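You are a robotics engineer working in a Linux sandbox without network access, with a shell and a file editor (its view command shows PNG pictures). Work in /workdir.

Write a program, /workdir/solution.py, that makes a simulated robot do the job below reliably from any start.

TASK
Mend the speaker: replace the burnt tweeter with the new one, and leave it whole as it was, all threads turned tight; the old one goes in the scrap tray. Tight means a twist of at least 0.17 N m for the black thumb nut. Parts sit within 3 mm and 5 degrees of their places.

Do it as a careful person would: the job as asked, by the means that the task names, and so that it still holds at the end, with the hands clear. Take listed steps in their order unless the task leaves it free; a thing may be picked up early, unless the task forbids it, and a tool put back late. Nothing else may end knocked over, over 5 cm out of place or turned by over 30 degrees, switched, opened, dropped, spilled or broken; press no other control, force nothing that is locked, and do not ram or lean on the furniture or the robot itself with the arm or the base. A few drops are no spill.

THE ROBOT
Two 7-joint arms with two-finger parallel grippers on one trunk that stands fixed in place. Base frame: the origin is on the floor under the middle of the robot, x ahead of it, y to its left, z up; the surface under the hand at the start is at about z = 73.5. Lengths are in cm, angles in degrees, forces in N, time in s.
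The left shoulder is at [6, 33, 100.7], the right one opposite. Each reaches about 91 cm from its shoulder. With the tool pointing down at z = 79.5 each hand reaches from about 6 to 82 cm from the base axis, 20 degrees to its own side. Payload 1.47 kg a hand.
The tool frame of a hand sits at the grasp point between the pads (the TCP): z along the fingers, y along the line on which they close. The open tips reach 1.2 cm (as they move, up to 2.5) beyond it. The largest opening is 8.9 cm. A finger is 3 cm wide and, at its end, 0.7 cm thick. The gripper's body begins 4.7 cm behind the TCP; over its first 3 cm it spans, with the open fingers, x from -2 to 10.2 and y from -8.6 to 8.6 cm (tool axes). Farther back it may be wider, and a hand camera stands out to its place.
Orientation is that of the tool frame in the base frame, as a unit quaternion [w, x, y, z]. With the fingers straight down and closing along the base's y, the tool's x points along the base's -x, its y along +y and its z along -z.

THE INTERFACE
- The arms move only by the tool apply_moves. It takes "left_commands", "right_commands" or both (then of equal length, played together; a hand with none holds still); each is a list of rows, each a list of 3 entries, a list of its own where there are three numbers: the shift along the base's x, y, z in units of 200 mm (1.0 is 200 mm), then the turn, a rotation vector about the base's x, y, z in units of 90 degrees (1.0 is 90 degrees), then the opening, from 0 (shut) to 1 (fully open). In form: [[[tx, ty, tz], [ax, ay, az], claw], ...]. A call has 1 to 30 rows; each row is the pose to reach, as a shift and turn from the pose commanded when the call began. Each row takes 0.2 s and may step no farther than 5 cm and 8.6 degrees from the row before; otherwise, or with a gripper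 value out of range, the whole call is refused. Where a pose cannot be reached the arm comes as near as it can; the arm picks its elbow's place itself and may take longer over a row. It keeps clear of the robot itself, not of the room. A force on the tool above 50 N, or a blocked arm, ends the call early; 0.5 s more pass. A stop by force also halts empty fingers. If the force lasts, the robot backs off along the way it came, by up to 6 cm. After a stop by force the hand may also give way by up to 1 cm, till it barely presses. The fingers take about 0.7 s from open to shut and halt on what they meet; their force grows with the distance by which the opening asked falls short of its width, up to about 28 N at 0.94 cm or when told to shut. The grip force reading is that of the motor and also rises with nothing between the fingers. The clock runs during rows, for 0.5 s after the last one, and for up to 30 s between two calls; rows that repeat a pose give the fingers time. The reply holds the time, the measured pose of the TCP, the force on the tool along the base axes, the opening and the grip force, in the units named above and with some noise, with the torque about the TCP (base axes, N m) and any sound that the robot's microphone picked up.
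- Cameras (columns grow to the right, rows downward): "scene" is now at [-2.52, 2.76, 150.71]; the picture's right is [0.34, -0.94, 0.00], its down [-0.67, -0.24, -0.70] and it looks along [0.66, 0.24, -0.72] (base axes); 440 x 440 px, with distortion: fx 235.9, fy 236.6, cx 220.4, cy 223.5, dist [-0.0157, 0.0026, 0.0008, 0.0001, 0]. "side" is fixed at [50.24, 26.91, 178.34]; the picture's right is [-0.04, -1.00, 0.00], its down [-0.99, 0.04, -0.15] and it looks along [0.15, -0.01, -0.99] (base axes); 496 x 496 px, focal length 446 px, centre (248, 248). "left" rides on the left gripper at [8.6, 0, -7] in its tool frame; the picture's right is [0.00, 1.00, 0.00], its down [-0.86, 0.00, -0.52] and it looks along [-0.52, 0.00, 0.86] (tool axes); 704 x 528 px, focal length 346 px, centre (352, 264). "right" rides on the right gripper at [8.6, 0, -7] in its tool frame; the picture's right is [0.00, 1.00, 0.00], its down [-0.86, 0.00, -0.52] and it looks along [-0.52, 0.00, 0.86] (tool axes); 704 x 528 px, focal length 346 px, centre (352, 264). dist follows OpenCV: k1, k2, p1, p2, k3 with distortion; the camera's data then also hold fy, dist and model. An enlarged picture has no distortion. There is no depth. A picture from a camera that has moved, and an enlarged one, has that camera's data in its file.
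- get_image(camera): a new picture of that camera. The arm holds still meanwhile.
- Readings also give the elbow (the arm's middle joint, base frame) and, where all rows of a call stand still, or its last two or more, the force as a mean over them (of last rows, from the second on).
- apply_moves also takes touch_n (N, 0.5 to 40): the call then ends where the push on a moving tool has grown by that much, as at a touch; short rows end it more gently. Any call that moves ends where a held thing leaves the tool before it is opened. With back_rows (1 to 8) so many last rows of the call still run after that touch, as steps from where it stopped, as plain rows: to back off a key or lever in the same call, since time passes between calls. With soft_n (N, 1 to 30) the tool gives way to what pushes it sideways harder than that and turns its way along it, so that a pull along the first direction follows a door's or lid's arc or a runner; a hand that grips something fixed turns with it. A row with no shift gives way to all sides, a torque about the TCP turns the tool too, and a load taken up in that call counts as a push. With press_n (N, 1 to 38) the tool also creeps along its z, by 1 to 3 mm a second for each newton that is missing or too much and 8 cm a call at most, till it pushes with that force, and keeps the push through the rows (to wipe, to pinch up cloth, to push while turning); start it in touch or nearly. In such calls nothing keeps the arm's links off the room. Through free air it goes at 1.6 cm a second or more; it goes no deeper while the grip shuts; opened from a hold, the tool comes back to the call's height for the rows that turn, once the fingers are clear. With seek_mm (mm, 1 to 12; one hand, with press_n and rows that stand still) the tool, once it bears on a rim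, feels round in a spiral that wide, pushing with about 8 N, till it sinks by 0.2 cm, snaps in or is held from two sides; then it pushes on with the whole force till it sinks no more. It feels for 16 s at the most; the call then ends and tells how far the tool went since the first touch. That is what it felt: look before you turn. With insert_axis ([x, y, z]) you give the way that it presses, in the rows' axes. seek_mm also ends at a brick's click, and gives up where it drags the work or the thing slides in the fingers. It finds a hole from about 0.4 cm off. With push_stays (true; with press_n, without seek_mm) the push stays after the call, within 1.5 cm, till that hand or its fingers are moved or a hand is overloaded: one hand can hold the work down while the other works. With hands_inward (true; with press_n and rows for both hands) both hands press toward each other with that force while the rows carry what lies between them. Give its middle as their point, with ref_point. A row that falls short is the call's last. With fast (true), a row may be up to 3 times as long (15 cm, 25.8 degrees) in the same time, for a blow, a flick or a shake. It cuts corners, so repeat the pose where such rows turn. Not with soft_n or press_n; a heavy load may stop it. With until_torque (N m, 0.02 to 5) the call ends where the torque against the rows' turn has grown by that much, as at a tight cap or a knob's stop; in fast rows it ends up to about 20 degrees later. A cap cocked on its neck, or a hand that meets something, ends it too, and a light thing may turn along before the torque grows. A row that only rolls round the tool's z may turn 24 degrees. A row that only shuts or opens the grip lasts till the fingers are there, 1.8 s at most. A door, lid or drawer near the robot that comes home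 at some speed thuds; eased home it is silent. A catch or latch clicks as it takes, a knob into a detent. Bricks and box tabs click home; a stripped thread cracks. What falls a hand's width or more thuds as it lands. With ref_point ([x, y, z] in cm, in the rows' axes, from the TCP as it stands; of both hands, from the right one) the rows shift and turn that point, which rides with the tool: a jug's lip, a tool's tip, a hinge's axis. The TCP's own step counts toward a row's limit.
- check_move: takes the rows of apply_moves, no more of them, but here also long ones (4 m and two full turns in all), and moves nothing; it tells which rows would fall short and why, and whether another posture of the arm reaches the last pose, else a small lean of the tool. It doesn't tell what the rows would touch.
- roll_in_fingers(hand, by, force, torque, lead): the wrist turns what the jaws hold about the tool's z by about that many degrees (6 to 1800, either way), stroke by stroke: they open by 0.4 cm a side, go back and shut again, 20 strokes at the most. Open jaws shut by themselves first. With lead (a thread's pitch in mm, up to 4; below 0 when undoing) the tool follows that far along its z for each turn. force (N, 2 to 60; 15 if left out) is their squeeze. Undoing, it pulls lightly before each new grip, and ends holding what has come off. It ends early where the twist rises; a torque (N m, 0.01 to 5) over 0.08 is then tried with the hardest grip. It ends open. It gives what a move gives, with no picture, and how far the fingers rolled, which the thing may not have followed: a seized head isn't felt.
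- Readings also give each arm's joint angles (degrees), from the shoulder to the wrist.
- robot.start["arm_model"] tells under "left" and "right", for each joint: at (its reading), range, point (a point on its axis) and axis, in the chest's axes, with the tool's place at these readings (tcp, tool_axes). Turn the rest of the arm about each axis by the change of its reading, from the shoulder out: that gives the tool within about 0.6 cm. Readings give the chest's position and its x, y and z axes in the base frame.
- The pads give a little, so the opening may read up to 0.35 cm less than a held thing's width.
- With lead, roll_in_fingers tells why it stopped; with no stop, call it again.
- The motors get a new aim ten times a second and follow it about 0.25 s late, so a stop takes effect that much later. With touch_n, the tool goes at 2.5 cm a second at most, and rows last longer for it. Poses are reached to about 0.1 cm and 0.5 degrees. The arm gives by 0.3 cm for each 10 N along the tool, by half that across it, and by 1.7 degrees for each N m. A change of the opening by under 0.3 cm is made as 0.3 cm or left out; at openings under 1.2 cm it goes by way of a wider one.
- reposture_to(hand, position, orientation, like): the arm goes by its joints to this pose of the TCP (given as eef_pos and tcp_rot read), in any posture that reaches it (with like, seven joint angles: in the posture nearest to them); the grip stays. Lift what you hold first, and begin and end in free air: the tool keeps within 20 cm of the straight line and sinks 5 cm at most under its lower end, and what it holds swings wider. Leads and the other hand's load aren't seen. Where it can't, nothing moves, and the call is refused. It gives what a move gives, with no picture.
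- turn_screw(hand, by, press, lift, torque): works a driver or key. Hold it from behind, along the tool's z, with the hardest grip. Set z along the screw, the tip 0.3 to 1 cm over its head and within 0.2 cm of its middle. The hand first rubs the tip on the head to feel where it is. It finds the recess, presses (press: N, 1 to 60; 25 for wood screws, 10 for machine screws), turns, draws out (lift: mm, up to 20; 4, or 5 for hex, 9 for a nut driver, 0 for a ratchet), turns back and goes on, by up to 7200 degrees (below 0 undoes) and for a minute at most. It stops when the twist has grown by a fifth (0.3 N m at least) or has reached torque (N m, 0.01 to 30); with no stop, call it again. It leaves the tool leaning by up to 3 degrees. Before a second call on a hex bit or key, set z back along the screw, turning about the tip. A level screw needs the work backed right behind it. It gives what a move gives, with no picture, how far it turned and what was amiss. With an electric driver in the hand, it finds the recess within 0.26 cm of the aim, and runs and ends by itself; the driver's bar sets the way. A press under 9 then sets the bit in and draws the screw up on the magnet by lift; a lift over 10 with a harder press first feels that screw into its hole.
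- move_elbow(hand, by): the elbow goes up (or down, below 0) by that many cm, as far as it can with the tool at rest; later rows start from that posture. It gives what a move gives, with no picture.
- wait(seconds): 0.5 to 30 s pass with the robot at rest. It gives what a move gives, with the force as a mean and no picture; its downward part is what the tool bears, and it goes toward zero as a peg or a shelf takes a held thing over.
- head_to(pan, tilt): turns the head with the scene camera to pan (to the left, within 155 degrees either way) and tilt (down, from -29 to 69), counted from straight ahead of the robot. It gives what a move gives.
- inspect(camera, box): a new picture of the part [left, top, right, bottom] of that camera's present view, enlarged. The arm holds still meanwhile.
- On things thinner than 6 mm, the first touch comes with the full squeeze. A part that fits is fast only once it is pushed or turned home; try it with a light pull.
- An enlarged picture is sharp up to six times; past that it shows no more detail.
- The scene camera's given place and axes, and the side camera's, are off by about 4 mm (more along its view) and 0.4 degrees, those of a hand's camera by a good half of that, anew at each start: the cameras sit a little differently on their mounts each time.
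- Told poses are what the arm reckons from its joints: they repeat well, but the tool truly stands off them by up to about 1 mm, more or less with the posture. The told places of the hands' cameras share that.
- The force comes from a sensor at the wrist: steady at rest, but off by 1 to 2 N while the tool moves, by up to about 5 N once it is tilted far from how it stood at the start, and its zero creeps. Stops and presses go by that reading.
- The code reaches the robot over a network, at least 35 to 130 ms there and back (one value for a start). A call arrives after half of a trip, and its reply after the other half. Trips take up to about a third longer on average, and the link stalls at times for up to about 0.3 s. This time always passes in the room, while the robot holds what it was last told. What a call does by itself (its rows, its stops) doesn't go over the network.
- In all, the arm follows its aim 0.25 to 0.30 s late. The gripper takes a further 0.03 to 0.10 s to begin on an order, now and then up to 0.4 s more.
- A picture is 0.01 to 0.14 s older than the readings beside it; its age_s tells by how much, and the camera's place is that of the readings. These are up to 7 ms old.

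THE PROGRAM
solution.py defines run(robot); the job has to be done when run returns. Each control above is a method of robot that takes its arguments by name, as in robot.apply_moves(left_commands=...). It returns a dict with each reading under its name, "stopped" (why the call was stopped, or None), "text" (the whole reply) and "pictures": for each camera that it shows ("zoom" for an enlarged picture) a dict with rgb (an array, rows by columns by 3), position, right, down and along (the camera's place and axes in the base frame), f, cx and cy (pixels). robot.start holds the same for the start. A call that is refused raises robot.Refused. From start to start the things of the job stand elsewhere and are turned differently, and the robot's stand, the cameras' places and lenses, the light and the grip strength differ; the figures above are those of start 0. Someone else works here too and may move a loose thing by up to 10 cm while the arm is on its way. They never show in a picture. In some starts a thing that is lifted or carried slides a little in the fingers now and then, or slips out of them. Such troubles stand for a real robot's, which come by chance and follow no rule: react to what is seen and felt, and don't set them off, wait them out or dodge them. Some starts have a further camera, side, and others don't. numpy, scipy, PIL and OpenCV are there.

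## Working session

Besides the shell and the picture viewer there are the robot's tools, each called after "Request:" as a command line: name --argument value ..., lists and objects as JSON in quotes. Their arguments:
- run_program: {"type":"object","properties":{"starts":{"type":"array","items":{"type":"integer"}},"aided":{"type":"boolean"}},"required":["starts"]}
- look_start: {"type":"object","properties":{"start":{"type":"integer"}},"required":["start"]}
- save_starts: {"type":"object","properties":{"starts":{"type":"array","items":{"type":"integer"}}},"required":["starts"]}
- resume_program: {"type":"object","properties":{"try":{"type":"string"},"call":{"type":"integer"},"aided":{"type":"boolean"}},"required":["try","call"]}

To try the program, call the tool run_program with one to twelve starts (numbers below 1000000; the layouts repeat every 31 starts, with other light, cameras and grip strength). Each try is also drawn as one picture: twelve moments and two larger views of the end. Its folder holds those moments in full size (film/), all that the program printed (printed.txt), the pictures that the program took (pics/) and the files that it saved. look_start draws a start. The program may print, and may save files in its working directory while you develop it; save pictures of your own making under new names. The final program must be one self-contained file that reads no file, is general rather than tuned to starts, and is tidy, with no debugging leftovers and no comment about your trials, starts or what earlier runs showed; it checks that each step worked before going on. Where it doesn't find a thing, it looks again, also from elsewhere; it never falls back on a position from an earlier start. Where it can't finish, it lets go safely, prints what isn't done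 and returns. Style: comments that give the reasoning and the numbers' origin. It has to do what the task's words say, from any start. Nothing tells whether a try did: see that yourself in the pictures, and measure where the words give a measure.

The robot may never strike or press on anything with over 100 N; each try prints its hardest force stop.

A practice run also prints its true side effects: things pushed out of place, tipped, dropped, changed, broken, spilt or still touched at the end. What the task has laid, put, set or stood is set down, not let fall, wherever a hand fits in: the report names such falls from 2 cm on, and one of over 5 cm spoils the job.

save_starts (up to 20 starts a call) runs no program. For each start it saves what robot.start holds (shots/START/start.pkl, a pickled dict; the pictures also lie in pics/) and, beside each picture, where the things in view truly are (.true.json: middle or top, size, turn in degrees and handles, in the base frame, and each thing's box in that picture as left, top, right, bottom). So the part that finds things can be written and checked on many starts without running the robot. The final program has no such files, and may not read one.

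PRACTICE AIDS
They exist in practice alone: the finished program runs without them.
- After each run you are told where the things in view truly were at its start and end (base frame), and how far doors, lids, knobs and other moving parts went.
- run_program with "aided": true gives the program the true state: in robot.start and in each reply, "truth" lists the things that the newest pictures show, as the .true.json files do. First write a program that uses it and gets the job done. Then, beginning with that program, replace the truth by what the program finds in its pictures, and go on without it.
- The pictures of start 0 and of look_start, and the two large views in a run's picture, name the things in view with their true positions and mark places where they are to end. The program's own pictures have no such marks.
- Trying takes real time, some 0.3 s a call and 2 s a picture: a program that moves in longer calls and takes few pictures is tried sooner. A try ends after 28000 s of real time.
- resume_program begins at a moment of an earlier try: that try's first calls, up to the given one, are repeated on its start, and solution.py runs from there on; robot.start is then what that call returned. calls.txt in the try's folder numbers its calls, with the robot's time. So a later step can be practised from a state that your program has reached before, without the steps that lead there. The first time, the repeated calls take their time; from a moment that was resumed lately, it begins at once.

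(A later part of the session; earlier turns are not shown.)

```bash
cd /workdir && cat dev/p4_arm.py
```

```text
# ----------------------------------------------------------------------------------------------
# Moving
# ----------------------------------------------------------------------------------------------

# From the arm's model: the wrist's centre lies 24.7 cm behind the TCP and 7.6 cm aside, and at
# most 64.9 cm from the shoulder. Short of that by 0.7 cm the arm still follows well.
WRIST_BACK, WRIST_ASIDE, LONGEST_STRETCH = 24.7, 7.6, 64.2
FULL_OPENING = 8.88
CAMERA = np.array([8.6, 0, -7])  # in the tool frame
STILL = (0, 0, 0)


class Setback(Exception):
    """Something didn't go as planned; the step is then begun anew from what is seen."""


def hand_pose(position, facing, tilt=0.0):
    """Fingers down, the camera on the side facing; tilt swings the fingers toward that side."""
    return upright(position, facing) @ pose(turn=(180, 0, 0)) @ pose(turn=(0, tilt, 0))


def tip_length(width):
    """How far the finger tips reach beyond the TCP; they swing on links, so it varies."""
    return np.interp(width, [0, 2.4, 4.4, 6.2, FULL_OPENING], [2.41, 2.51, 2.36, 2.06, 1.22])


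def finger_hulls(width):
    """The corners of each finger's blade and of its links, in the tool frame."""
    tip, inner = tip_length(width), width / 2
    hulls = []
    for side in (-1, 1):
        hulls.append(box_corners((-1.55, side * inner, tip - 4.6), (1.55, side * (inner + 1), tip)))
        hulls.append(np.vstack([
            box_corners((-1.8, side * (inner + 0.3), tip - 3), (1.8, side * (inner + 1.4), -4.7)),
            box_corners((-2, side * max(inner - 1.2, 1), -4.7), (2, side * (inner + 3.8), -4.7))]))
    return hulls


def hand_points(width):
    """Points all over the underside of the fingers and of the gripper's body."""
    tip, inner = tip_length(width), width / 2
    profile = [(0, tip), (0.7, tip), (0.9, tip - 1.5), (1.4, tip - 3), (2.6, -3), (3.8, -4.5)]
    fingers = [(x, side * (inner + y), z) for x in np.linspace(-1.5, 1.5, 5)
               for side in (-1, 1) for y, z in profile]
    body = level_grid((-2, -8.6), (10.3, 8.7), 1.22, -4.7).reshape(-1, 3)
    return np.vstack([fingers, body])


class Arm:
    """One arm, moved to poses in the base frame.

    Rows count from the commanded pose, which isn't told, so it is tracked here as aim.
    """

    def __init__(self, robot, side):
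        self.robot, self.side = robot, side
        self.shoulder = np.array([6, 33 if side == "left" else -33, 100.7])
        self.reading = robot.start
        self.aim, self.rests = self.pose, 0
        self.claw = 1.0
        self.mount = np.eye(4)
        self.load = self.held = None  # the part in the fingers, and its pose in the tool frame

    def __getitem__(self, quantity):
        return self.reading[f"{self.side}_{quantity}"]

    @property
    def pose(self):
        w, *xyz = self["tcp_rot"]
        return pose(self["eef_pos"], Rotation.from_quat([*xyz, w]).as_rotvec(degrees=True))

    def bearing(self, point):
        """The facing at which the wrist's last joint is in the middle of its range."""
        return heading(np.subtract(point[:2], self.shoulder[:2]))

    def twist(self, hand):
        return wrap(yaw_of(hand) - self.bearing(hand[:3, 3]))

    def reaches(self, hand):
        to_wrist = apply(hand, (0, 0, -WRIST_BACK)) - self.shoulder
        along = to_wrist @ hand[:3, 2]
        aside = np.linalg.norm(to_wrist - along * hand[:3, 2])
        return np.hypot(along, aside - WRIST_ASIDE) <= LONGEST_STRETCH

    def within_reach(self, hand):
        """The pose, drawn toward the shoulder as far as it has to be."""
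        inward = upright(STILL, self.bearing(hand[:3, 3]))[:3, 0] * -0.2
        while not self.reaches(hand) and gap(hand[:3, 3], self.shoulder) > 30:
            hand = shifted(hand, inward)
        return hand

    def vantage(self, point, height):
        """A pose that has the camera that high over a point, with the fingers out of its way."""
        hand = hand_pose(STILL, self.bearing(point), 20)
        return self.within_reach(shifted(hand, np.add(point, (0, 0, height)) - apply(hand, CAMERA)))

    def unfold(self, hand):
        """Goes to the pose by the joints, elbow up and the wrist's joints in mid range."""
        x, y, z, w = Rotation.from_matrix(hand[:3, :3]).as_quat().tolist()
        swing = self.bearing(hand[:3, 3]) * (-1 if self.side == "left" else 1)
        self.reading = self.robot.reposture_to(
            hand=self.side, position=hand[:3, 3].tolist(), orientation=[w, x, y, z],
            like=[swing, 10, 0, 80, 0, 70, 0])
        self.aim, self.rests = self.pose, 0

    def play(self, rows, **options):
        """Runs rows of (shift, turn, claw), counted from the aim. False if they were cut short."""
        commands = [[(np.array(shift) / 20).tolist(), (np.array(turn) / 90).tolist(), claw]
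                    for shift, turn, claw in rows]
        self.reading = self.robot.apply_moves(**{f"{self.side}_commands": commands}, **options)
        shift, turn, self.claw = rows[-1]
        if self.reading["stopped"]:
            self.aim, self.rests = self.pose, 0
        else:
            self.aim = pose(self.aim[:3, 3] + shift, turn) @ shifted(self.aim, -self.aim[:3, 3])
        if self.load:
            self.load.at = self.pose @ self.held
            if self["width"] < 0.4 * self.load.width:
                lost, self.load = self.load, None
                raise Setback(f"the {lost.name} slipped out of the fingers")
        return not self.reading["stopped"]

    def follow(self, target, step, **options):
        """Goes straight to the target, step cm a row. False if it was stopped on the way."""
        start = self.aim
        # The wrist turns the way round that doesn't pass the ends of its range.
        swing = self.twist(target) - self.twist(start)
        swing += wrap(self.bearing(target[:3, 3]) - self.bearing(start[:3, 3]))
        lean = turn_of(upright(STILL, -swing) @ target @ inverse(start))
        shift = target[:3, 3] - start[:3, 3]
        count = int(max(np.linalg.norm(shift) / step, (abs(swing) + np.linalg.norm(lean)) / 8)) + 1
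        path = [pose(start[:3, 3] + t * shift, (0, 0, t * swing)) @ pose(turn=t * lean)
                @ shifted(start, -start[:3, 3]) for t in [*np.arange(1, count + 1) / count, 1.0]]
        for first in range(0, len(path), 22):  # 22 rows turn by less than half a turn
            rows = [(p[:3, 3] - self.aim[:3, 3], turn_of(p @ inverse(self.aim)), self.claw)
                    for p in path[first:first + 22]]
            if not self.play(rows, **options):
                return False
        return True

    def move(self, target, step=4.0):
        """A move through free air, after which the reading tells where the aim truly is."""
        for _ in range(3):
            if not self.follow(target, step):
                raise Setback(f"the {self.side} arm was stopped on its way")
            # The arm comes to rest up to 0.05 cm off its aim, so readings are averaged in.
            error = self.pose @ inverse(self.aim)
            miss = self.pose[:3, 3] - self.aim[:3, 3]
            self.rests += 1
            share = 1.0 if np.linalg.norm(miss) > 0.4 else max(1 / self.rests, 0.25)
            self.aim = (pose(self.aim[:3, 3] + share * miss, share * turn_of(error))
                        @ shifted(self.aim, -self.aim[:3, 3]))
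            if np.linalg.norm(miss) < 0.4:
                return
        raise Setback(f"the {self.side} arm doesn't get to where it should")

    def rise(self, by, step=2.0):
        self.move(self.within_reach(shifted(self.aim, (0, 0, by))), step)

    def set_claw(self, claw):
        self.play([(STILL, STILL, claw)])

    def release(self):
        part, self.load = self.load, None
        self.set_claw(part.claw)

    def look(self):
        return self.unblocked(View(self.robot.get_image(camera=self.side)["pictures"][self.side],
                                   self.mount))

    def look_closely(self, view, points):
        """An enlarged view of the points. It is exposed anew, which brings out black parts."""
        pixels = view.project(points)
        size = np.array(view.clear.shape[::-1])
        low = np.clip(pixels.min(0) - 20, 0, size - 60)
        high = np.clip(pixels.max(0) + 20, low + 60, size)
        box = np.r_[low, high].astype(int).tolist()
        picture = self.robot.inspect(camera=self.side, box=box)["pictures"]["zoom"]
        # Twice the camera's own scale is sharp enough, and shrinking evens out the grain.
        return self.unblocked(View(picture, self.mount, max(1, picture["f"] / view.focal[0] / 2)))

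    def unblocked(self, view):
        for hull in finger_hulls(self["width"]):
            view.hide(apply(self.pose, hull))
        return view
```

```bash
cd /workdir && head -c 29000 dev/p5_job.py
```

```text
# ----------------------------------------------------------------------------------------------
# The work bench: finding, picking up and setting down
# ----------------------------------------------------------------------------------------------

CLEAR_Z = SPEAKER_Z + 3.8  # 1 cm over the nuts, which are the highest things in reach
SURE = 0.62  # share of edge points met; things in plain view get 0.8 or more, chance under 0.6
# Points over which a hand camera looks for things, and how high above the table.
LOOKOUTS = [("left", 66, 20, 52), ("left", 64, 52, 42), ("left", 64, -2, 40),
            ("right", 68, -18, 44), ("left", 72, 32, 32), ("right", 62, -35, 40)]


class Bench:
    def __init__(self, robot):
        self.left, self.right = Arm(robot, "left"), Arm(robot, "right")
        self.table, self.speaker, self.tray = Table(), make_speaker(), make_tray()
        self.plate = make_plate()
        self.nuts = [make_nut("near nut"), make_nut("far nut")]
        self.burnt = make_tweeter("burnt tweeter", lambda red, green, blue: red > 0.95 * blue)
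        self.new = make_tweeter("new tweeter", lambda red, green, blue: blue > 1.7 * red)
        self.parts = [self.plate, *self.nuts, self.burnt, self.new]

    def lying(self, *but):
        """The things whose place is known and that are in no hand."""
        but += (self.left.load, self.right.load)
        return [thing for thing in (self.speaker, self.tray, *self.parts)
                if thing.at is not None and thing not in but]

    def rest_height(self, thing, point):
        """The height of the thing's origin when it stands upright at that point."""
        if thing not in self.parts:
            return TABLE_Z - thing.low[2]
        if thing in self.nuts and self.plate in self.lying() and self.plate.covers(point):
            return self.plate.place[2] + self.plate.high[2]
        if thing in (self.burnt, self.new) and gap(point, self.speaker.place) < 0.6:
            return SPEAKER_Z
        if self.speaker.covers(point):
            return SPEAKER_Z - thing.low[2]
        return (TRAY_Z if self.tray.covers(point) else TABLE_Z) - thing.low[2]

    def see(self, view, thing, near, radius):
        """Looks for the upright thing within radius of near, and notes its pose if it is there."""
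        yaws = np.arange(0, max(thing.period, 1), 4)
        if thing.period and radius < 3:
            yaws = yaw_of(thing.at) + np.arange(-8, 9, 2)
        ground = level_grid(np.subtract(near[:2], radius), np.add(near[:2], radius + 0.01),
                            radius / 6, 0).reshape(-1, 3)
        ground = [*ground, *(other.place for other in self.lying()
                             if gap(other.place, near) < 1.5 * radius)]
        best, most = None, 0
        for z in {round(self.rest_height(thing, point), 1) for point in ground}:
            for guess in search(view, thing, z, near, radius, yaws):
                at, share, met = fit(view, thing.edges, guess,
                                     SLIDE_AND_TURN if thing.period else SLIDE)
                twin = thing in self.nuts and any(
                    gap(nut.place, at[:3, 3]) < 1.5 for nut in self.lying(thing) if nut in self.nuts)
                if (share > SURE and met > most and not twin and has_its_colour(view, thing, at)
                        and abs(self.rest_height(thing, at[:3, 3]) - z) < 0.1):
                    best, most = at, met
        if best is None:
            return False
        if thing.at is not None and thing.period == 180:
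            # Of its two like ends, take each to be the one that was there before.
            before = yaw_of(thing.at)
            best = upright(best[:3, 3], before + wrap(yaw_of(best) - before, 180))
        self.note(thing, best)
        return True

    def note(self, thing, at):
        if thing is self.speaker and thing.at is not None:
            for part in self.lying(thing):
                if part in self.parts and thing.covers(part.place):
                    part.at = at @ inverse(thing.at) @ part.at
        thing.at = at

    def see_again(self, view, thing):
        """Looks where the thing was, then as far round it as someone may have moved it."""
        return any(self.see(view, thing, thing.place, radius) for radius in (1.5, 13))

    def look_out(self, side, x, y, height):
        arm = self.left if side == "left" else self.right
        self.make_way_for(arm)
        self.travel(arm, arm.vantage((x, y, TABLE_Z), height))
        return arm.look()

    def hunt(self, thing):
        """Looks for a thing that isn't where it was, first round there, then all over the table."""
        lookouts = list(LOOKOUTS)
        if thing.at is not None:
            x, y, _ = thing.place
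            lookouts = [("left", x, y + aside, 30) for aside in (0, 10, -10)] + lookouts
        for side, x, y, height in lookouts:
            view = self.look_out(side, x, y, height)
            if thing is not self.speaker:
                self.see_again(view, self.speaker)
            if self.see(view, thing, (x, y), 0.8 * height):
                return
        raise Setback(f"the {thing.name} is nowhere to be seen")

    def make_way_for(self, arm):
        """Draws the other arm back to its own side."""
        other = self.right if arm is self.left else self.left
        away = hand_pose((44, 1.2 * other.shoulder[1], 106), 0, 10)
        if gap(other.aim[:3, 3], away[:3, 3]) > 3:
            self.travel(other, away)

    def travel(self, arm, target):
        """Goes up, across and down, so that the hand and its load pass over everything."""
        low = hand_points(arm["width"])
        if arm.load:
            low = np.vstack([low, arm.load.corners(arm.held)])
        for end in (arm.aim, target):
            lack = CLEAR_Z - apply(end, low)[:, 2].min()
            if lack > 0.3 and gap(arm.aim[:3, 3], target[:3, 3]) > 1:
                arm.move(arm.within_reach(shifted(end, (0, 0, lack))), 3.0)
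        arm.move(target, 3.0 if arm.load else 4.5)

    def crowding(self, hand, part):
        """Grows as the opened hand comes within 2 cm of other things; 100 or more if it touches."""
        points = apply(hand, hand_points(part.claw * FULL_OPENING))
        gaps = [thing.distance(points).min() for thing in self.lying(part)]
        gaps = np.array([*gaps, points[:, 2].min() - TABLE_Z])
        return (np.maximum(2 - gaps, 0) ** 2).sum() + 100 * (gaps < 0.1).sum()

    def choose_grip(self, part, at=None):
        """The arm and the hand's pose with the most room, and with no more tilt than reach asks."""
        at = part.at if at is None else at
        options = []
        for arm, tilt in itertools.product((self.left, self.right), range(0, 41, 10)):
            for turn in range(0, 360, part.period or 15):
                # The hand tilts about the middle of the pads' hold, 2.05 cm beyond the TCP.
                hand = at @ hand_pose((0, 0, part.grip - 2.05), turn, tilt) @ pose((0, 0, -2.05))
                twist = abs(arm.twist(hand))
                if twist <= 100 and arm.reaches(shifted(hand, (0, 0, 2))):
                    cost = twist / 100 + tilt / 4 + 2 * (tilt > 0) + 6 * (arm is self.right)
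                    options.append((cost + self.crowding(hand, part), arm, hand))
        if not options or min(option[0] for option in options) >= 100:
            raise Setback(f"no hand gets at the {part.name}")
        return min(options, key=lambda option: option[0])[1:]

    def approach(self, part):
        """Brings open fingers round the part, looking twice on the way, as it may be moved."""
        for _ in range(5):
            arm, grip = self.choose_grip(part)
            self.make_way_for(arm)
            arm.set_claw(part.claw)
            for back in (10, 3.5):
                self.travel(arm, arm.within_reach(grip @ pose((0, 0, -back))))
                view = arm.look()
                if self.speaker.covers(part.place):
                    self.see_again(view, self.speaker)
                before = grip @ pose((0, 0, 2.05))
                if not self.see_again(view, part):
                    self.hunt(part)
                    break
                if gap(before[:3, 3], part.place) > 1.5:
                    break
                arm, grip = self.choose_grip(part)
            else:
                return arm, grip
        raise Setback(f"the {part.name} doesn't stay where it is seen")

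    def close_on(self, arm, part, grip):
        arm.move(arm.within_reach(grip @ pose((0, 0, -3))))
        if not arm.follow(grip, 0.5, touch_n=6):
            raise Setback(f"the fingers met something on the way to the {part.name}")
        arm.set_claw(0.0)
        if not -0.45 < arm["width"] - part.width < 0.25:
            arm.set_claw(part.claw)
            raise Setback(f"the fingers didn't close on the {part.name}")

    def pick_up(self, part):
        """Returns the arm that then holds the part, lifted clear of what it stood on or in."""
        for arm in (self.left, self.right):
            if arm.load is part:
                return arm
        arm, grip = self.approach(part)
        self.close_on(arm, part, grip)
        arm.load, arm.held = part, inverse(arm.pose) @ part.at
        if not arm.follow(shifted(arm.aim, (0, 0, 2.6)), 0.5, touch_n=12):
            arm.follow(grip, 0.5)
            arm.release()
            raise Setback(f"the {part.name} doesn't come free")
        return arm

    def check_hold(self, arm):
        """Measures how the part sits in the fingers. Returns a view of what lies round it."""
        part, view = arm.load, arm.look()
        expected = arm.pose @ arm.held
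        close = arm.look_closely(view, part.corners(expected)) if part in self.nuts else view
        free = ANY if part.period else ANY_BUT_TURN
        starts = [expected] + [shifted(expected, at[:3, 3] - expected[:3, 3]) for at in search(
            close, part, expected[2, 3], expected[:3, 3], 1.5, [yaw_of(expected)], 2)]
        best, most = None, 0
        # Between two flat pads a part can slide, and turn about the line on which they close.
        for turn in (0, 12, -12, 25, -25):
            for start in starts:
                start = pose(start[:3, 3], turn * arm.pose[:3, 1]) @ shifted(start, -start[:3, 3])
                at, share, met = fit(close, part.edges, start, free, 6.0)
                if share > SURE and met > most:
                    best, most, sure = at, met, share > 0.75
            if best is not None and sure:
                break
        if best is None:
            raise Setback(f"the {part.name} can't be made out in the fingers")
        part.at, arm.held = best, inverse(arm.pose) @ best
        view.hide(part.corners(best))
        return view

    def hand_for(self, arm, point, facing):
        """The hand's pose that has the held part upright at the point."""
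        hand = inverse(arm.held)
        return upright(point, facing - yaw_of(hand)) @ hand

    def lower(self, arm, hand, above):
        """Lowers the part from above till it bears. Returns by how much it stays too high."""
        arm.move(shifted(hand, (0, 0, above)), 2.0)
        if arm.follow(shifted(hand, (0, 0, -0.7)), 0.15, touch_n=4):
            raise Setback(f"nothing bears the {arm.load.name}")
        return arm.pose[2, 3] - hand[2, 3]

    def free_spot(self, arm):
        """The hand's pose at the nearest bare place for its load that the left hand gets at."""
        part = arm.load
        size = np.hypot(*part.high[:2]) if part.period else part.high[0]
        room = self.table.room() - size
        for thing in self.lying(part):
            room = np.minimum(room, thing.level_distance(self.table.grid) - size)
        points, room = self.table.grid[room > 1], room[room > 1]
        from_left = np.linalg.norm(points[:, :2] - self.left.shoulder[:2], axis=1)
        cost = (np.linalg.norm(points[:, :2] - part.place[:2], axis=1)
                + 8 * np.maximum(4.5 - room, 0) + 6 * np.maximum(from_left - 66, 0))
        for point in points[np.argsort(cost)] - (0, 0, part.low[2]):
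            hand = self.hand_for(arm, point, arm.bearing(point))
            if arm.reaches(shifted(hand, (0, 0, 11))) and self.crowding(hand, part) < 3.5:
                return hand
        raise Setback(f"there is no bare place for the {part.name}")

    def set_aside(self, arm):
        """Stands the held part on the table, after seeing that the place is still bare."""
        part = arm.load
        for _ in range(4):
            hand = self.free_spot(arm)
            point = (hand @ arm.held)[:3, 3]
            self.travel(arm, shifted(hand, (0, 0, 9)))
            self.table.update(self.check_hold(arm), self.speaker)
            if self.table.room_at(point) > part.high[0] + 0.5:
                break
        hand = self.hand_for(arm, point, arm.bearing(point))
        arm.follow(shifted(hand, (0, 0, 1)), 0.5, touch_n=6)
        if self.lower(arm, hand, 0.8) > 0.6:
            raise Setback(f"something lies where the {part.name} was to go")
        arm.release()
        part.at = upright(point, yaw_of(part.at))
        arm.rise(5)
        if not self.see(arm.look(), part, point, 2.5):
            raise Setback(f"the {part.name} doesn't stand where it was put")


# ----------------------------------------------------------------------------------------------
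# The job
# ----------------------------------------------------------------------------------------------

STROKE = 240  # degrees a grip, half to either side of the middle of the wrist's range
NUT_SEAT = 1.4  # a nut's foot over the speaker's face when it bears on the plate
NUT_START = 2.0  # and when its thread just takes


class Repair(Bench):
    def __init__(self, robot):
        super().__init__(robot)
        self.home = None  # where the speaker stood, if it had to be drawn nearer
        self.threaded = set(self.nuts)

    def stud(self, nut, height):
        side = 1 if abs(wrap(yaw_of(self.speaker.at))) < 90 else -1
        side *= 1 if nut is self.nuts[1] else -1
        return apply(self.speaker.at, (side * STUD_X, 0, height))

    def survey(self):
        self.right.unfold(hand_pose((44, -39.6, 106), 0, 10))
        self.left.unfold(self.left.vantage((*LOOKOUTS[0][1:3], TABLE_Z), LOOKOUTS[0][3]))
        for lookout in LOOKOUTS[:2]:
            view = self.look_out(*lookout)
            for thing in (self.speaker, self.tray, self.new):
                if thing.at is None and self.speaker.at is not None or thing is self.speaker:
                    self.see(view, thing, lookout[1:3], 42)
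            if self.speaker.at is not None:
                self.table.update(view, self.speaker)
        for thing in (self.speaker, self.tray, self.new):
            if thing.at is None:
                self.hunt(thing)

    def study_speaker(self):
        """Calibrates the left camera on the speaker, and sees that the parts are on it."""
        arm, views, poses = self.left, [], []
        edges = np.vstack([self.speaker.edges, self.plate.edges])
        arm.set_claw(1.0)
        x, y, _ = self.speaker.place
        for twist, height in ((-90, 12), (0, 17), (90, 12), (0, 9)):
            hand = hand_pose((x, y, SPEAKER_Z + height), arm.bearing((x, y)) + twist)
            self.travel(arm, arm.within_reach(hand))
            view = arm.look()
            if not self.see_again(view, self.speaker):
                self.hunt(self.speaker)
                raise Setback("the speaker isn't where it was")
            views.append(view)
            poses.append(fit(view, edges, self.speaker.at, ANY, 8.0)[0])
        mount, at, misfit_left = calibrate(views, edges, poses)
        if misfit_left > 0.5:
            raise Setback("the views of the speaker don't agree")
        arm.mount, self.speaker.at = mount, at
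        self.plate.at, self.burnt.at = at, upright(at[:3, 3])
        for nut in self.nuts:
            nut.at = upright(self.stud(nut, NUT_SEAT))

    def slide_speaker(self, by):
        """Slides the speaker by its face plate, gripped 2 cm short of the middle for the reach."""
        arm = self.left
        near = (self.stud(self.nuts[0], 0) - self.speaker.place) / STUD_X
        grip = hand_pose(self.speaker.place + 2 * near + (0, 0, self.plate.grip), heading(-near))
        arm.set_claw(self.plate.claw)
        self.travel(arm, arm.within_reach(shifted(grip, (0, 0, 4))))
        before = self.speaker.at
        if not self.see_again(arm.look(), self.speaker):
            self.hunt(self.speaker)
        if gap(before[:3, 3], self.speaker.place) > 0.5:
            raise Setback("the speaker isn't where it was")
        self.close_on(arm, self.plate, self.speaker.at @ inverse(before) @ grip)
        arm.follow(shifted(arm.aim, by), 0.5, touch_n=30)
        arm.set_claw(self.plate.claw)
        arm.rise(5)
        self.note(self.speaker, shifted(self.speaker.at, by))
        if not self.see_again(arm.look(), self.speaker):
            self.hunt(self.speaker)

    def beyond_reach(self):
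        """By how much the far stud is too far off for an upright hand."""
        hand = hand_pose(self.stud(self.nuts[1], NUT_START + 5), 0)
        return gap(hand[:3, 3], self.left.within_reach(hand)[:3, 3])

    def draw_speaker_near(self):
        """Only an upright hand can turn a nut, so the far one must be within its reach."""
        for _ in range(3):
            lack = self.beyond_reach()
            if lack == 0:
                return
            if self.home is None:
                self.home = self.speaker.at
            inward = self.left.bearing(self.stud(self.nuts[1], 0)) + 180

            def way(turn):
                # 1 cm more, as the arm gives by about half of that under the drag.
                return upright(STILL, inward + turn)[:3, 0] * (lack + 1) / np.cos(np.radians(turn))

            def cost(turn):
                gaps = [self.speaker.level_distance(thing.corners(thing.at) - way(turn)).min()
                        for thing in (self.tray, self.new)]
                return np.linalg.norm(way(turn)) + 10 * max(2 - min(gaps), 0)

            self.slide_speaker(way(min(range(-45, 46, 15), key=cost)))
        raise Setback("the speaker doesn't come near enough")

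    def put_speaker_back(self):
        for _ in range(3):
            if self.home is None or gap(self.home[:3, 3], self.speaker.place) < 1:
                return
            self.slide_speaker(self.home[:3, 3] - self.speaker.place)
        raise Setback("the speaker doesn't slide back")

    def roll(self, by, claw, **options):
        """Sets the claw, then rolls the wrist; shut fingers follow the thread's lead."""
        count = int(np.ceil(abs(by) / 24))
        lead = 0 if claw else PITCH / 360
        turns = [0, *np.linspace(by / count, by, count), by]
        return self.left.play([((0, 0, lead * turn), (0, 0, turn), claw) for turn in turns], **options)

    def is_on_thread(self):
        """A light pull: 0.25 cm gives about 4 N against a thread, and none on a free nut."""
        arm = self.left
        arm.play([(STILL, STILL, 0.0)] * 2)
        before = arm["contact_force"][2]
        arm.play([((0, 0, 0.3), STILL, 0.0)] * 3)
        holds = arm["contact_force"][2] < min(before, 0) - 1.5 or arm["contact_force"][2] < -3
        if holds:
            arm.play([((0, 0, -0.3), STILL, 0.0)])
        return holds

    def unscrew(self, nut):
        arm, grip = self.approach(nut)
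        x, y, _ = self.stud(nut, 0)
        grip = hand_pose((x, y, grip[2, 3]), arm.bearing((x, y)) - STROKE / 2)
        self.close_on(arm, nut, grip)
        for _ in range(16):  # the thread takes about six turns
            self.roll(STROKE, 0.0)
            if not self.is_on_thread():
                break
            self.roll(-STROKE, nut.claw)
        else:
            raise Setback(f"the {nut.name} doesn't come off")
        self.threaded.discard(nut)
        arm.load, arm.held = nut, pose((0, 0, nut.grip), (180, 0, 0))
        if not arm.follow(shifted(arm.aim, (0, 0, 1.2)), 0.3, touch_n=8):
            self.threaded.add(nut)
            arm.release()
            raise Setback(f"the {nut.name} still hangs on its stud")

    def take_off_nut(self, nut):
        if nut in self.threaded:
            self.draw_speaker_near()
            self.unscrew(nut)
        self.set_aside(self.pick_up(nut))

    def take_off_plate(self):
        self.set_aside(self.pick_up(self.plate))

    def scrap_burnt_tweeter(self):
        arm = self.pick_up(self.burnt)
        for _ in range(3):
            point = self.tray.place + (0, 0, TRAY_Z - TABLE_Z - self.burnt.low[2])
            hand = self.hand_for(arm, point, arm.bearing(point))
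            self.travel(arm, arm.within_reach(shifted(hand, (0, 0, 10))))
            if not self.see_again(self.check_hold(arm), self.tray):
                self.set_aside(arm)
                self.hunt(self.tray)
                raise Setback("the scrap tray isn't where it was")
            if gap(point, self.tray.place) < 1:
                break
        hand = self.hand_for(arm, point, arm.bearing(point))
        arm.follow(shifted(hand, (0, 0, 1)), 0.5, touch_n=6)
        if self.lower(arm, hand, 0.8) > 0.6:
            raise Setback("the burnt tweeter doesn't get down into the tray")
        arm.release()
        arm.rise(7)
        view = arm.look()
        self.see_again(view, self.tray)
        if not (self.see(view, self.burnt, point, 4) and self.tray.covers(self.burnt.place)):
            raise Setback("the burnt tweeter isn't in the tray")

    def line_up(self, part, goal, hover):
        """Brings the part over its place on the speaker, both measured in the same view.

        goal() gives that place and the hand's facing. Returns the hand's pose with it home.
        """
        arm = self.left
        for _ in range(4):
            hand = self.hand_for(arm, *goal())
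            self.travel(arm, arm.within_reach(shifted(hand, (0, 0, hover))))
            if not self.see_again(self.check_hold(arm), self.speaker):
                self.set_aside(arm)
                self.hunt(self.speaker)
                raise Setback("the speaker isn't where it was")
            hand = self.hand_for(arm, *goal())
            # Near its goal the arm's own errors are the same as there, and drop out.
            if gap(hand[:3, 3], arm.aim[:3, 3]) < 0.6:
                return hand
        raise Setback(f"the {part.name} can't be brought over its place")

    def check_seated(self, part):
        """Sees that the part sits well within the 3 mm and 5 degrees that the task allows."""
        self.left.rise(4.5)
        view = self.left.look()
        if not (self.see_again(view, self.speaker) and self.see(view, part, self.speaker.place, 1.5)):
            raise Setback(f"the {part.name} isn't in its place")
        at = fit(view, part.edges, part.at, ANY if part.period else ANY_BUT_TURN)[0]
        off = inverse(self.speaker.at) @ at
        if (gap(off[:3, 3], STILL) > 0.25 or off[2, 3] > 0.4 or lean_of(off) > 4
                or part.period and abs(wrap(yaw_of(off), 180)) > 3):
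            raise Setback(f"the {part.name} sits askew")

    def fit_new_tweeter(self):
        # In its hole the flange lies too low for tilted fingers, so a tweeter that only a tilted
        # hand or the right one reaches is first stood nearer.
        for _ in range(3):
            arm = self.pick_up(self.new)
            if arm is self.left and lean_of(arm.held) > 172:
                break
            self.set_aside(arm)
        else:
            raise Setback("the new tweeter can't be brought within the left hand's reach")

        def goal():
            return self.speaker.place, heading(self.stud(self.nuts[1], 0) - self.speaker.place)

        if self.lower(arm, self.line_up(self.new, goal, 4.8), 2.4) > 0.4:
            raise Setback("the new tweeter doesn't go into its hole")
        arm.release()
        self.check_seated(self.new)

    def fit_plate(self):
        arm = self.pick_up(self.plate)

        def goal():
            along = heading(self.stud(self.nuts[1], 0) - self.speaker.place)
            return self.speaker.place, along + wrap(yaw_of(inverse(arm.held)), 180)

        if self.lower(arm, self.line_up(self.plate, goal, 3.6), 2.7) > 0.4:
            raise Setback("the face plate doesn't go down over the studs")
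        arm.release()
        self.check_seated(self.plate)

    def start_nut(self, nut):
        arm = self.pick_up(nut)

        def goal():
            point = self.stud(nut, NUT_START)
            return point, arm.bearing(point) + 45

        hand = self.line_up(nut, goal, 1.8)
        if self.lower(arm, hand, 0.7) > 0.45:
            raise Setback(f"the {nut.name} doesn't get down on its stud")
        # The first third of a turn goes round the stud, wherever the nut sits in the fingers.
        for _ in range(3):
            about = upright(self.stud(nut, 0))
            arm.follow(about @ upright((0, 0, -0.04), -50) @ inverse(about) @ arm.aim, 1.0)
        if not self.is_on_thread():
            raise Setback(f"the {nut.name} didn't take the thread")
        arm.release()
        self.threaded.add(nut)
        nut.at = upright(self.stud(nut, NUT_START))

    def tighten(self, nut):
        """Turns on in small steps while reading the twist; True if it is tight."""
        arm, twists = self.left, []
        arm.set_claw(nut.claw)
        point = self.stud(nut, NUT_SEAT + nut.grip)
        arm.move(hand_pose(point, arm.bearing(point) + 45))
        idle = arm["ft_torque"][2]
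        for _ in range(9):
            self.roll(-8, 0.0)
            twists.append(arm["ft_torque"][2] - idle)
        arm.set_claw(nut.claw)
        print("twists", np.round(twists, 2))
        # The reading chatters as the pads slip over the knurls, so one high value isn't enough.
        return sorted(twists)[-3] >= TIGHT

    def screw_on(self, nut):
        arm = self.left
        if nut not in self.threaded:
            self.draw_speaker_near()
            self.start_nut(nut)
        arm.set_claw(nut.claw)
        height = nut.place[2] - SPEAKER_Z
        for _ in range(16):
            point = self.stud(nut, height + nut.grip)
            start = hand_pose(point, arm.bearing(point) + STROKE / 2)
            back = arm.twist(start) - arm.twist(arm.aim)
            if gap(arm.aim[:3, 3], point) < 0.5 and back > 24:
                self.roll(back, nut.claw)
            self.travel(arm, start)
            free = self.roll(-STROKE, 0.0, until_torque=0.12)
            height = max(height - PITCH * STROKE / 360, NUT_SEAT)
            nut.at = upright(self.stud(nut, height))
            if not free and self.tighten(nut):
                arm.rise(4)
                return
        raise Setback(f"the {nut.name} doesn't get tight")

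    def steps(self):
        near, far = self.nuts
        return [("find the speaker, the tray and the new tweeter", self.survey),
                ("measure the speaker", self.study_speaker),
                ("take off the near nut", lambda: self.take_off_nut(near)),
                ("take off the far nut", lambda: self.take_off_nut(far)),
                ("take off the face plate", self.take_off_plate),
                ("put the burnt tweeter in the scrap tray", self.scrap_burnt_tweeter),
                ("put the new tweeter in", self.fit_new_tweeter),
                ("put the face plate back", self.fit_plate),
                ("screw the far nut tight", lambda: self.screw_on(far)),
                ("screw the near nut tight", lambda: self.screw_on(near)),
                ("slide the speaker back", self.put_speaker_back)]

    def back_off(self):
        """Straight up out of whatever the hands are among, with any load still in them."""
        for arm in (self.left, self.right):
            if not arm.load and arm.claw < 0.4:
                arm.set_claw(0.44)
            if arm.pose[2, 3] < CLEAR_Z + 3:
                arm.rise(4, 1.0)


def run(robot):
    repair = Repair(robot)
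    steps = repair.steps()
    for number, (what, step) in enumerate(steps):
        for attempt in range(6):
            try:
                if attempt:
                    repair.back_off()
                step()
                print(f"Done: {what}.")
                break
            except (Setback, robot.Refused) as trouble:
                print(f"Trouble: {trouble}.")
        else:
            print("Not done:", "; ".join(what for what, _ in steps[number:]))
            return
    repair.left.rise(15, 4.0)
```

```bash
cd /workdir && tail -c +29001 dev/p5_job.py; echo -------; cat dev/tail_log.py; echo ------; cat dev/t1.py
```

```text
-------


# ---- development log
np.set_printoptions(precision=2, suppress=True, linewidth=200)
_run = run
_LOG = open('log.txt', 'w')
_print = print
def print(*a):
    _print(*a); _print('##', *a, file=_LOG); _LOG.flush()
def log(*a):
    _print(*a, file=_LOG); _LOG.flush()
class _Rob:
    def __init__(s, r): s.r = r; s.start = r.start; s.Refused = r.Refused; s.n = 0; s.truth = []; s.k = 0; s.last = r.start
    def __getattr__(s, name):
        def f(**kw):
            import inspect as I, pickle
            s.n += 1
            r = getattr(s.r, name)(**kw)
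            who = '<'.join(x.function for x in I.stack(0)[1:7] if x.function not in ('play', '<lambda>', 'run', '<module>', 'f'))
            if name in ('get_image', 'inspect'):
                s.truth = r.get('truth', []); s.k += 1
                pic = dict(list(r['pictures'].values())[0]); pic['jpg'] = cv2.imencode('.png', np.asarray(pic.pop('rgb')))[1]
                pickle.dump(dict(pic=pic, truth=s.truth, last={k: v for k, v in s.last.items() if k != 'pictures'}, cam=kw['camera'], tag=who), open(f'q{s.n:04d}.pkl', 'wb'))
                log(s.n, name, who)
            else:
                s.last = r
                h = kw.get('hand') or ('left' if 'left_commands' in kw else 'right')
                extra = [l[:150] for l in r['text'].split('\n') if not l.startswith(('left_', 'right_', 'chest', 'head', 'clock')) and 'joints allow' not in l]
                w, *xyz = r[h + '_tcp_rot']; m = Rotation.from_quat([*xyz, w]).as_matrix()
                log(s.n, f"t{r['clock']}", who, h[0], r[h + '_eef_pos'], f"f{heading(m[:,0]):.1f} l{np.degrees(np.arccos(min(1,-m[2,2]))):.1f}", 'F', r[h + '_contact_force'], 'T', r[h + '_ft_torque'][2], 'w', r[h + '_width'], 'g', r[h + '_grip_force'], *extra)
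            return r
        return f
_see, _fit, _cal, _hold = Bench.see, fit, calibrate, Bench.check_hold
_fits = []
def fit(*a, **k):
    r = _fit(*a, **k); _fits.append(round(r[1], 2)); return r
def see(self, view, thing, near, radius):
    _fits.clear(); r = _see(self, view, thing, near, radius)
    key = {'face plate': 'aluminium face plate', 'speaker': 'aluminium face plate', 'near nut': 'black thumb nut', 'far nut': 'black thumb nut'}.get(thing.name, thing.name)
    tr = [(t['centre'], t['yaw'], t['tilt']) for t in self.left.robot.truth if t['name'] == key and 'centre' in t]
    log('    see', thing.name, radius, r, *((thing.place, round(yaw_of(thing.at), 1)) if r else ()), sorted(_fits)[::-1][:4], 'TRUE', tr)
    return r
def calibrate(*a):
    r = _cal(*a); log('    cal', r[0][:3, 3], turn_of(r[0]), r[1][:3, 3], yaw_of(r[1]), r[2])
    import pickle; pickle.dump(r, open('cal.pkl', 'wb')); return r
def check_hold(self, arm):
    _fits.clear()
    try: return _hold(self, arm)
    finally: log('    held', arm.held[:3, 3], arm.held[:3, 2], _fits)
Bench.see, Bench.check_hold = see, check_hold
def run(robot):
    _run(_Rob(robot))
------
import sys,pickle,glob,json,time
exec(open('final.py').read())
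np.set_printoptions(precision=3,suppress=True,linewidth=200)
def load(pat):
    d=pickle.load(open(sorted(glob.glob('runs/'+pat+'*'))[0],'rb'))
    if 'jpg' in d['pic']: d['pic']['rgb']=cv2.imdecode(d['pic'].pop('jpg'),1)
    return d
def rect(v,at,z,hx,hy,res):
    g=level_grid((-hx,-hy),(hx,hy),res,z); return v.sample(v.rgb,v.project(apply(at,g)))
def draw(v,edges,at,size=300,pad=10):
    p=v.project(apply(at,edges[:,:3])); lo=p.min(0)-pad; hi=p.max(0)+pad; s=size/(hi-lo).max()
    im=cv2.warpAffine(v.rgb,np.array([[s,0,-lo[0]*s],[0,s,-lo[1]*s]]),(size,size),flags=cv2.INTER_CUBIC)
    im=np.clip((np.clip(im,0,255)/255)**0.7*255,0,255).astype(np.uint8)
    for q in (p-lo)*s: cv2.circle(im,(int(round(q[0])),int(round(q[1]))),0,(0,255,0),-1)
    return im
def sheet(ims,cols,out='pics/a.png'):
    ims=list(ims)
    while len(ims)%cols: ims.append(ims[0]*0)
    cv2.imwrite(out,np.vstack([np.hstack(ims[i:i+cols]) for i in range(0,len(ims),cols)])[...,::-1])
def tool(d):
    h=d['cam']; q=d['last'][h+'_tcp_rot']; m=np.eye(4); m[:3,:3]=Rotation.from_quat([*q[1:],q[0]]).as_matrix(); m[:3,3]=d['last'][h+'_eef_pos']; return m
class Fake:
    def __init__(s,last): s.start=last
def view_of(d,mount=np.eye(4)):
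    v=View(d['pic'],mount,max(1,d['pic']['f']/691.2))
    for h in finger_hulls(d['last'][d['cam']+'_width']): v.hide(apply(tool(d),h))
    return v
def mapim(b,v):
    im=v.sample(v.rgb,v.project(b.table.grid)).astype(np.uint8); m=im.copy(); m[b.table.bare]=(0,200,0)
    return cv2.resize(np.hstack([im,m]).transpose(1,0,2)[::-1,::-1],None,fx=2,fy=2,interpolation=cv2.INTER_NEAREST)
```

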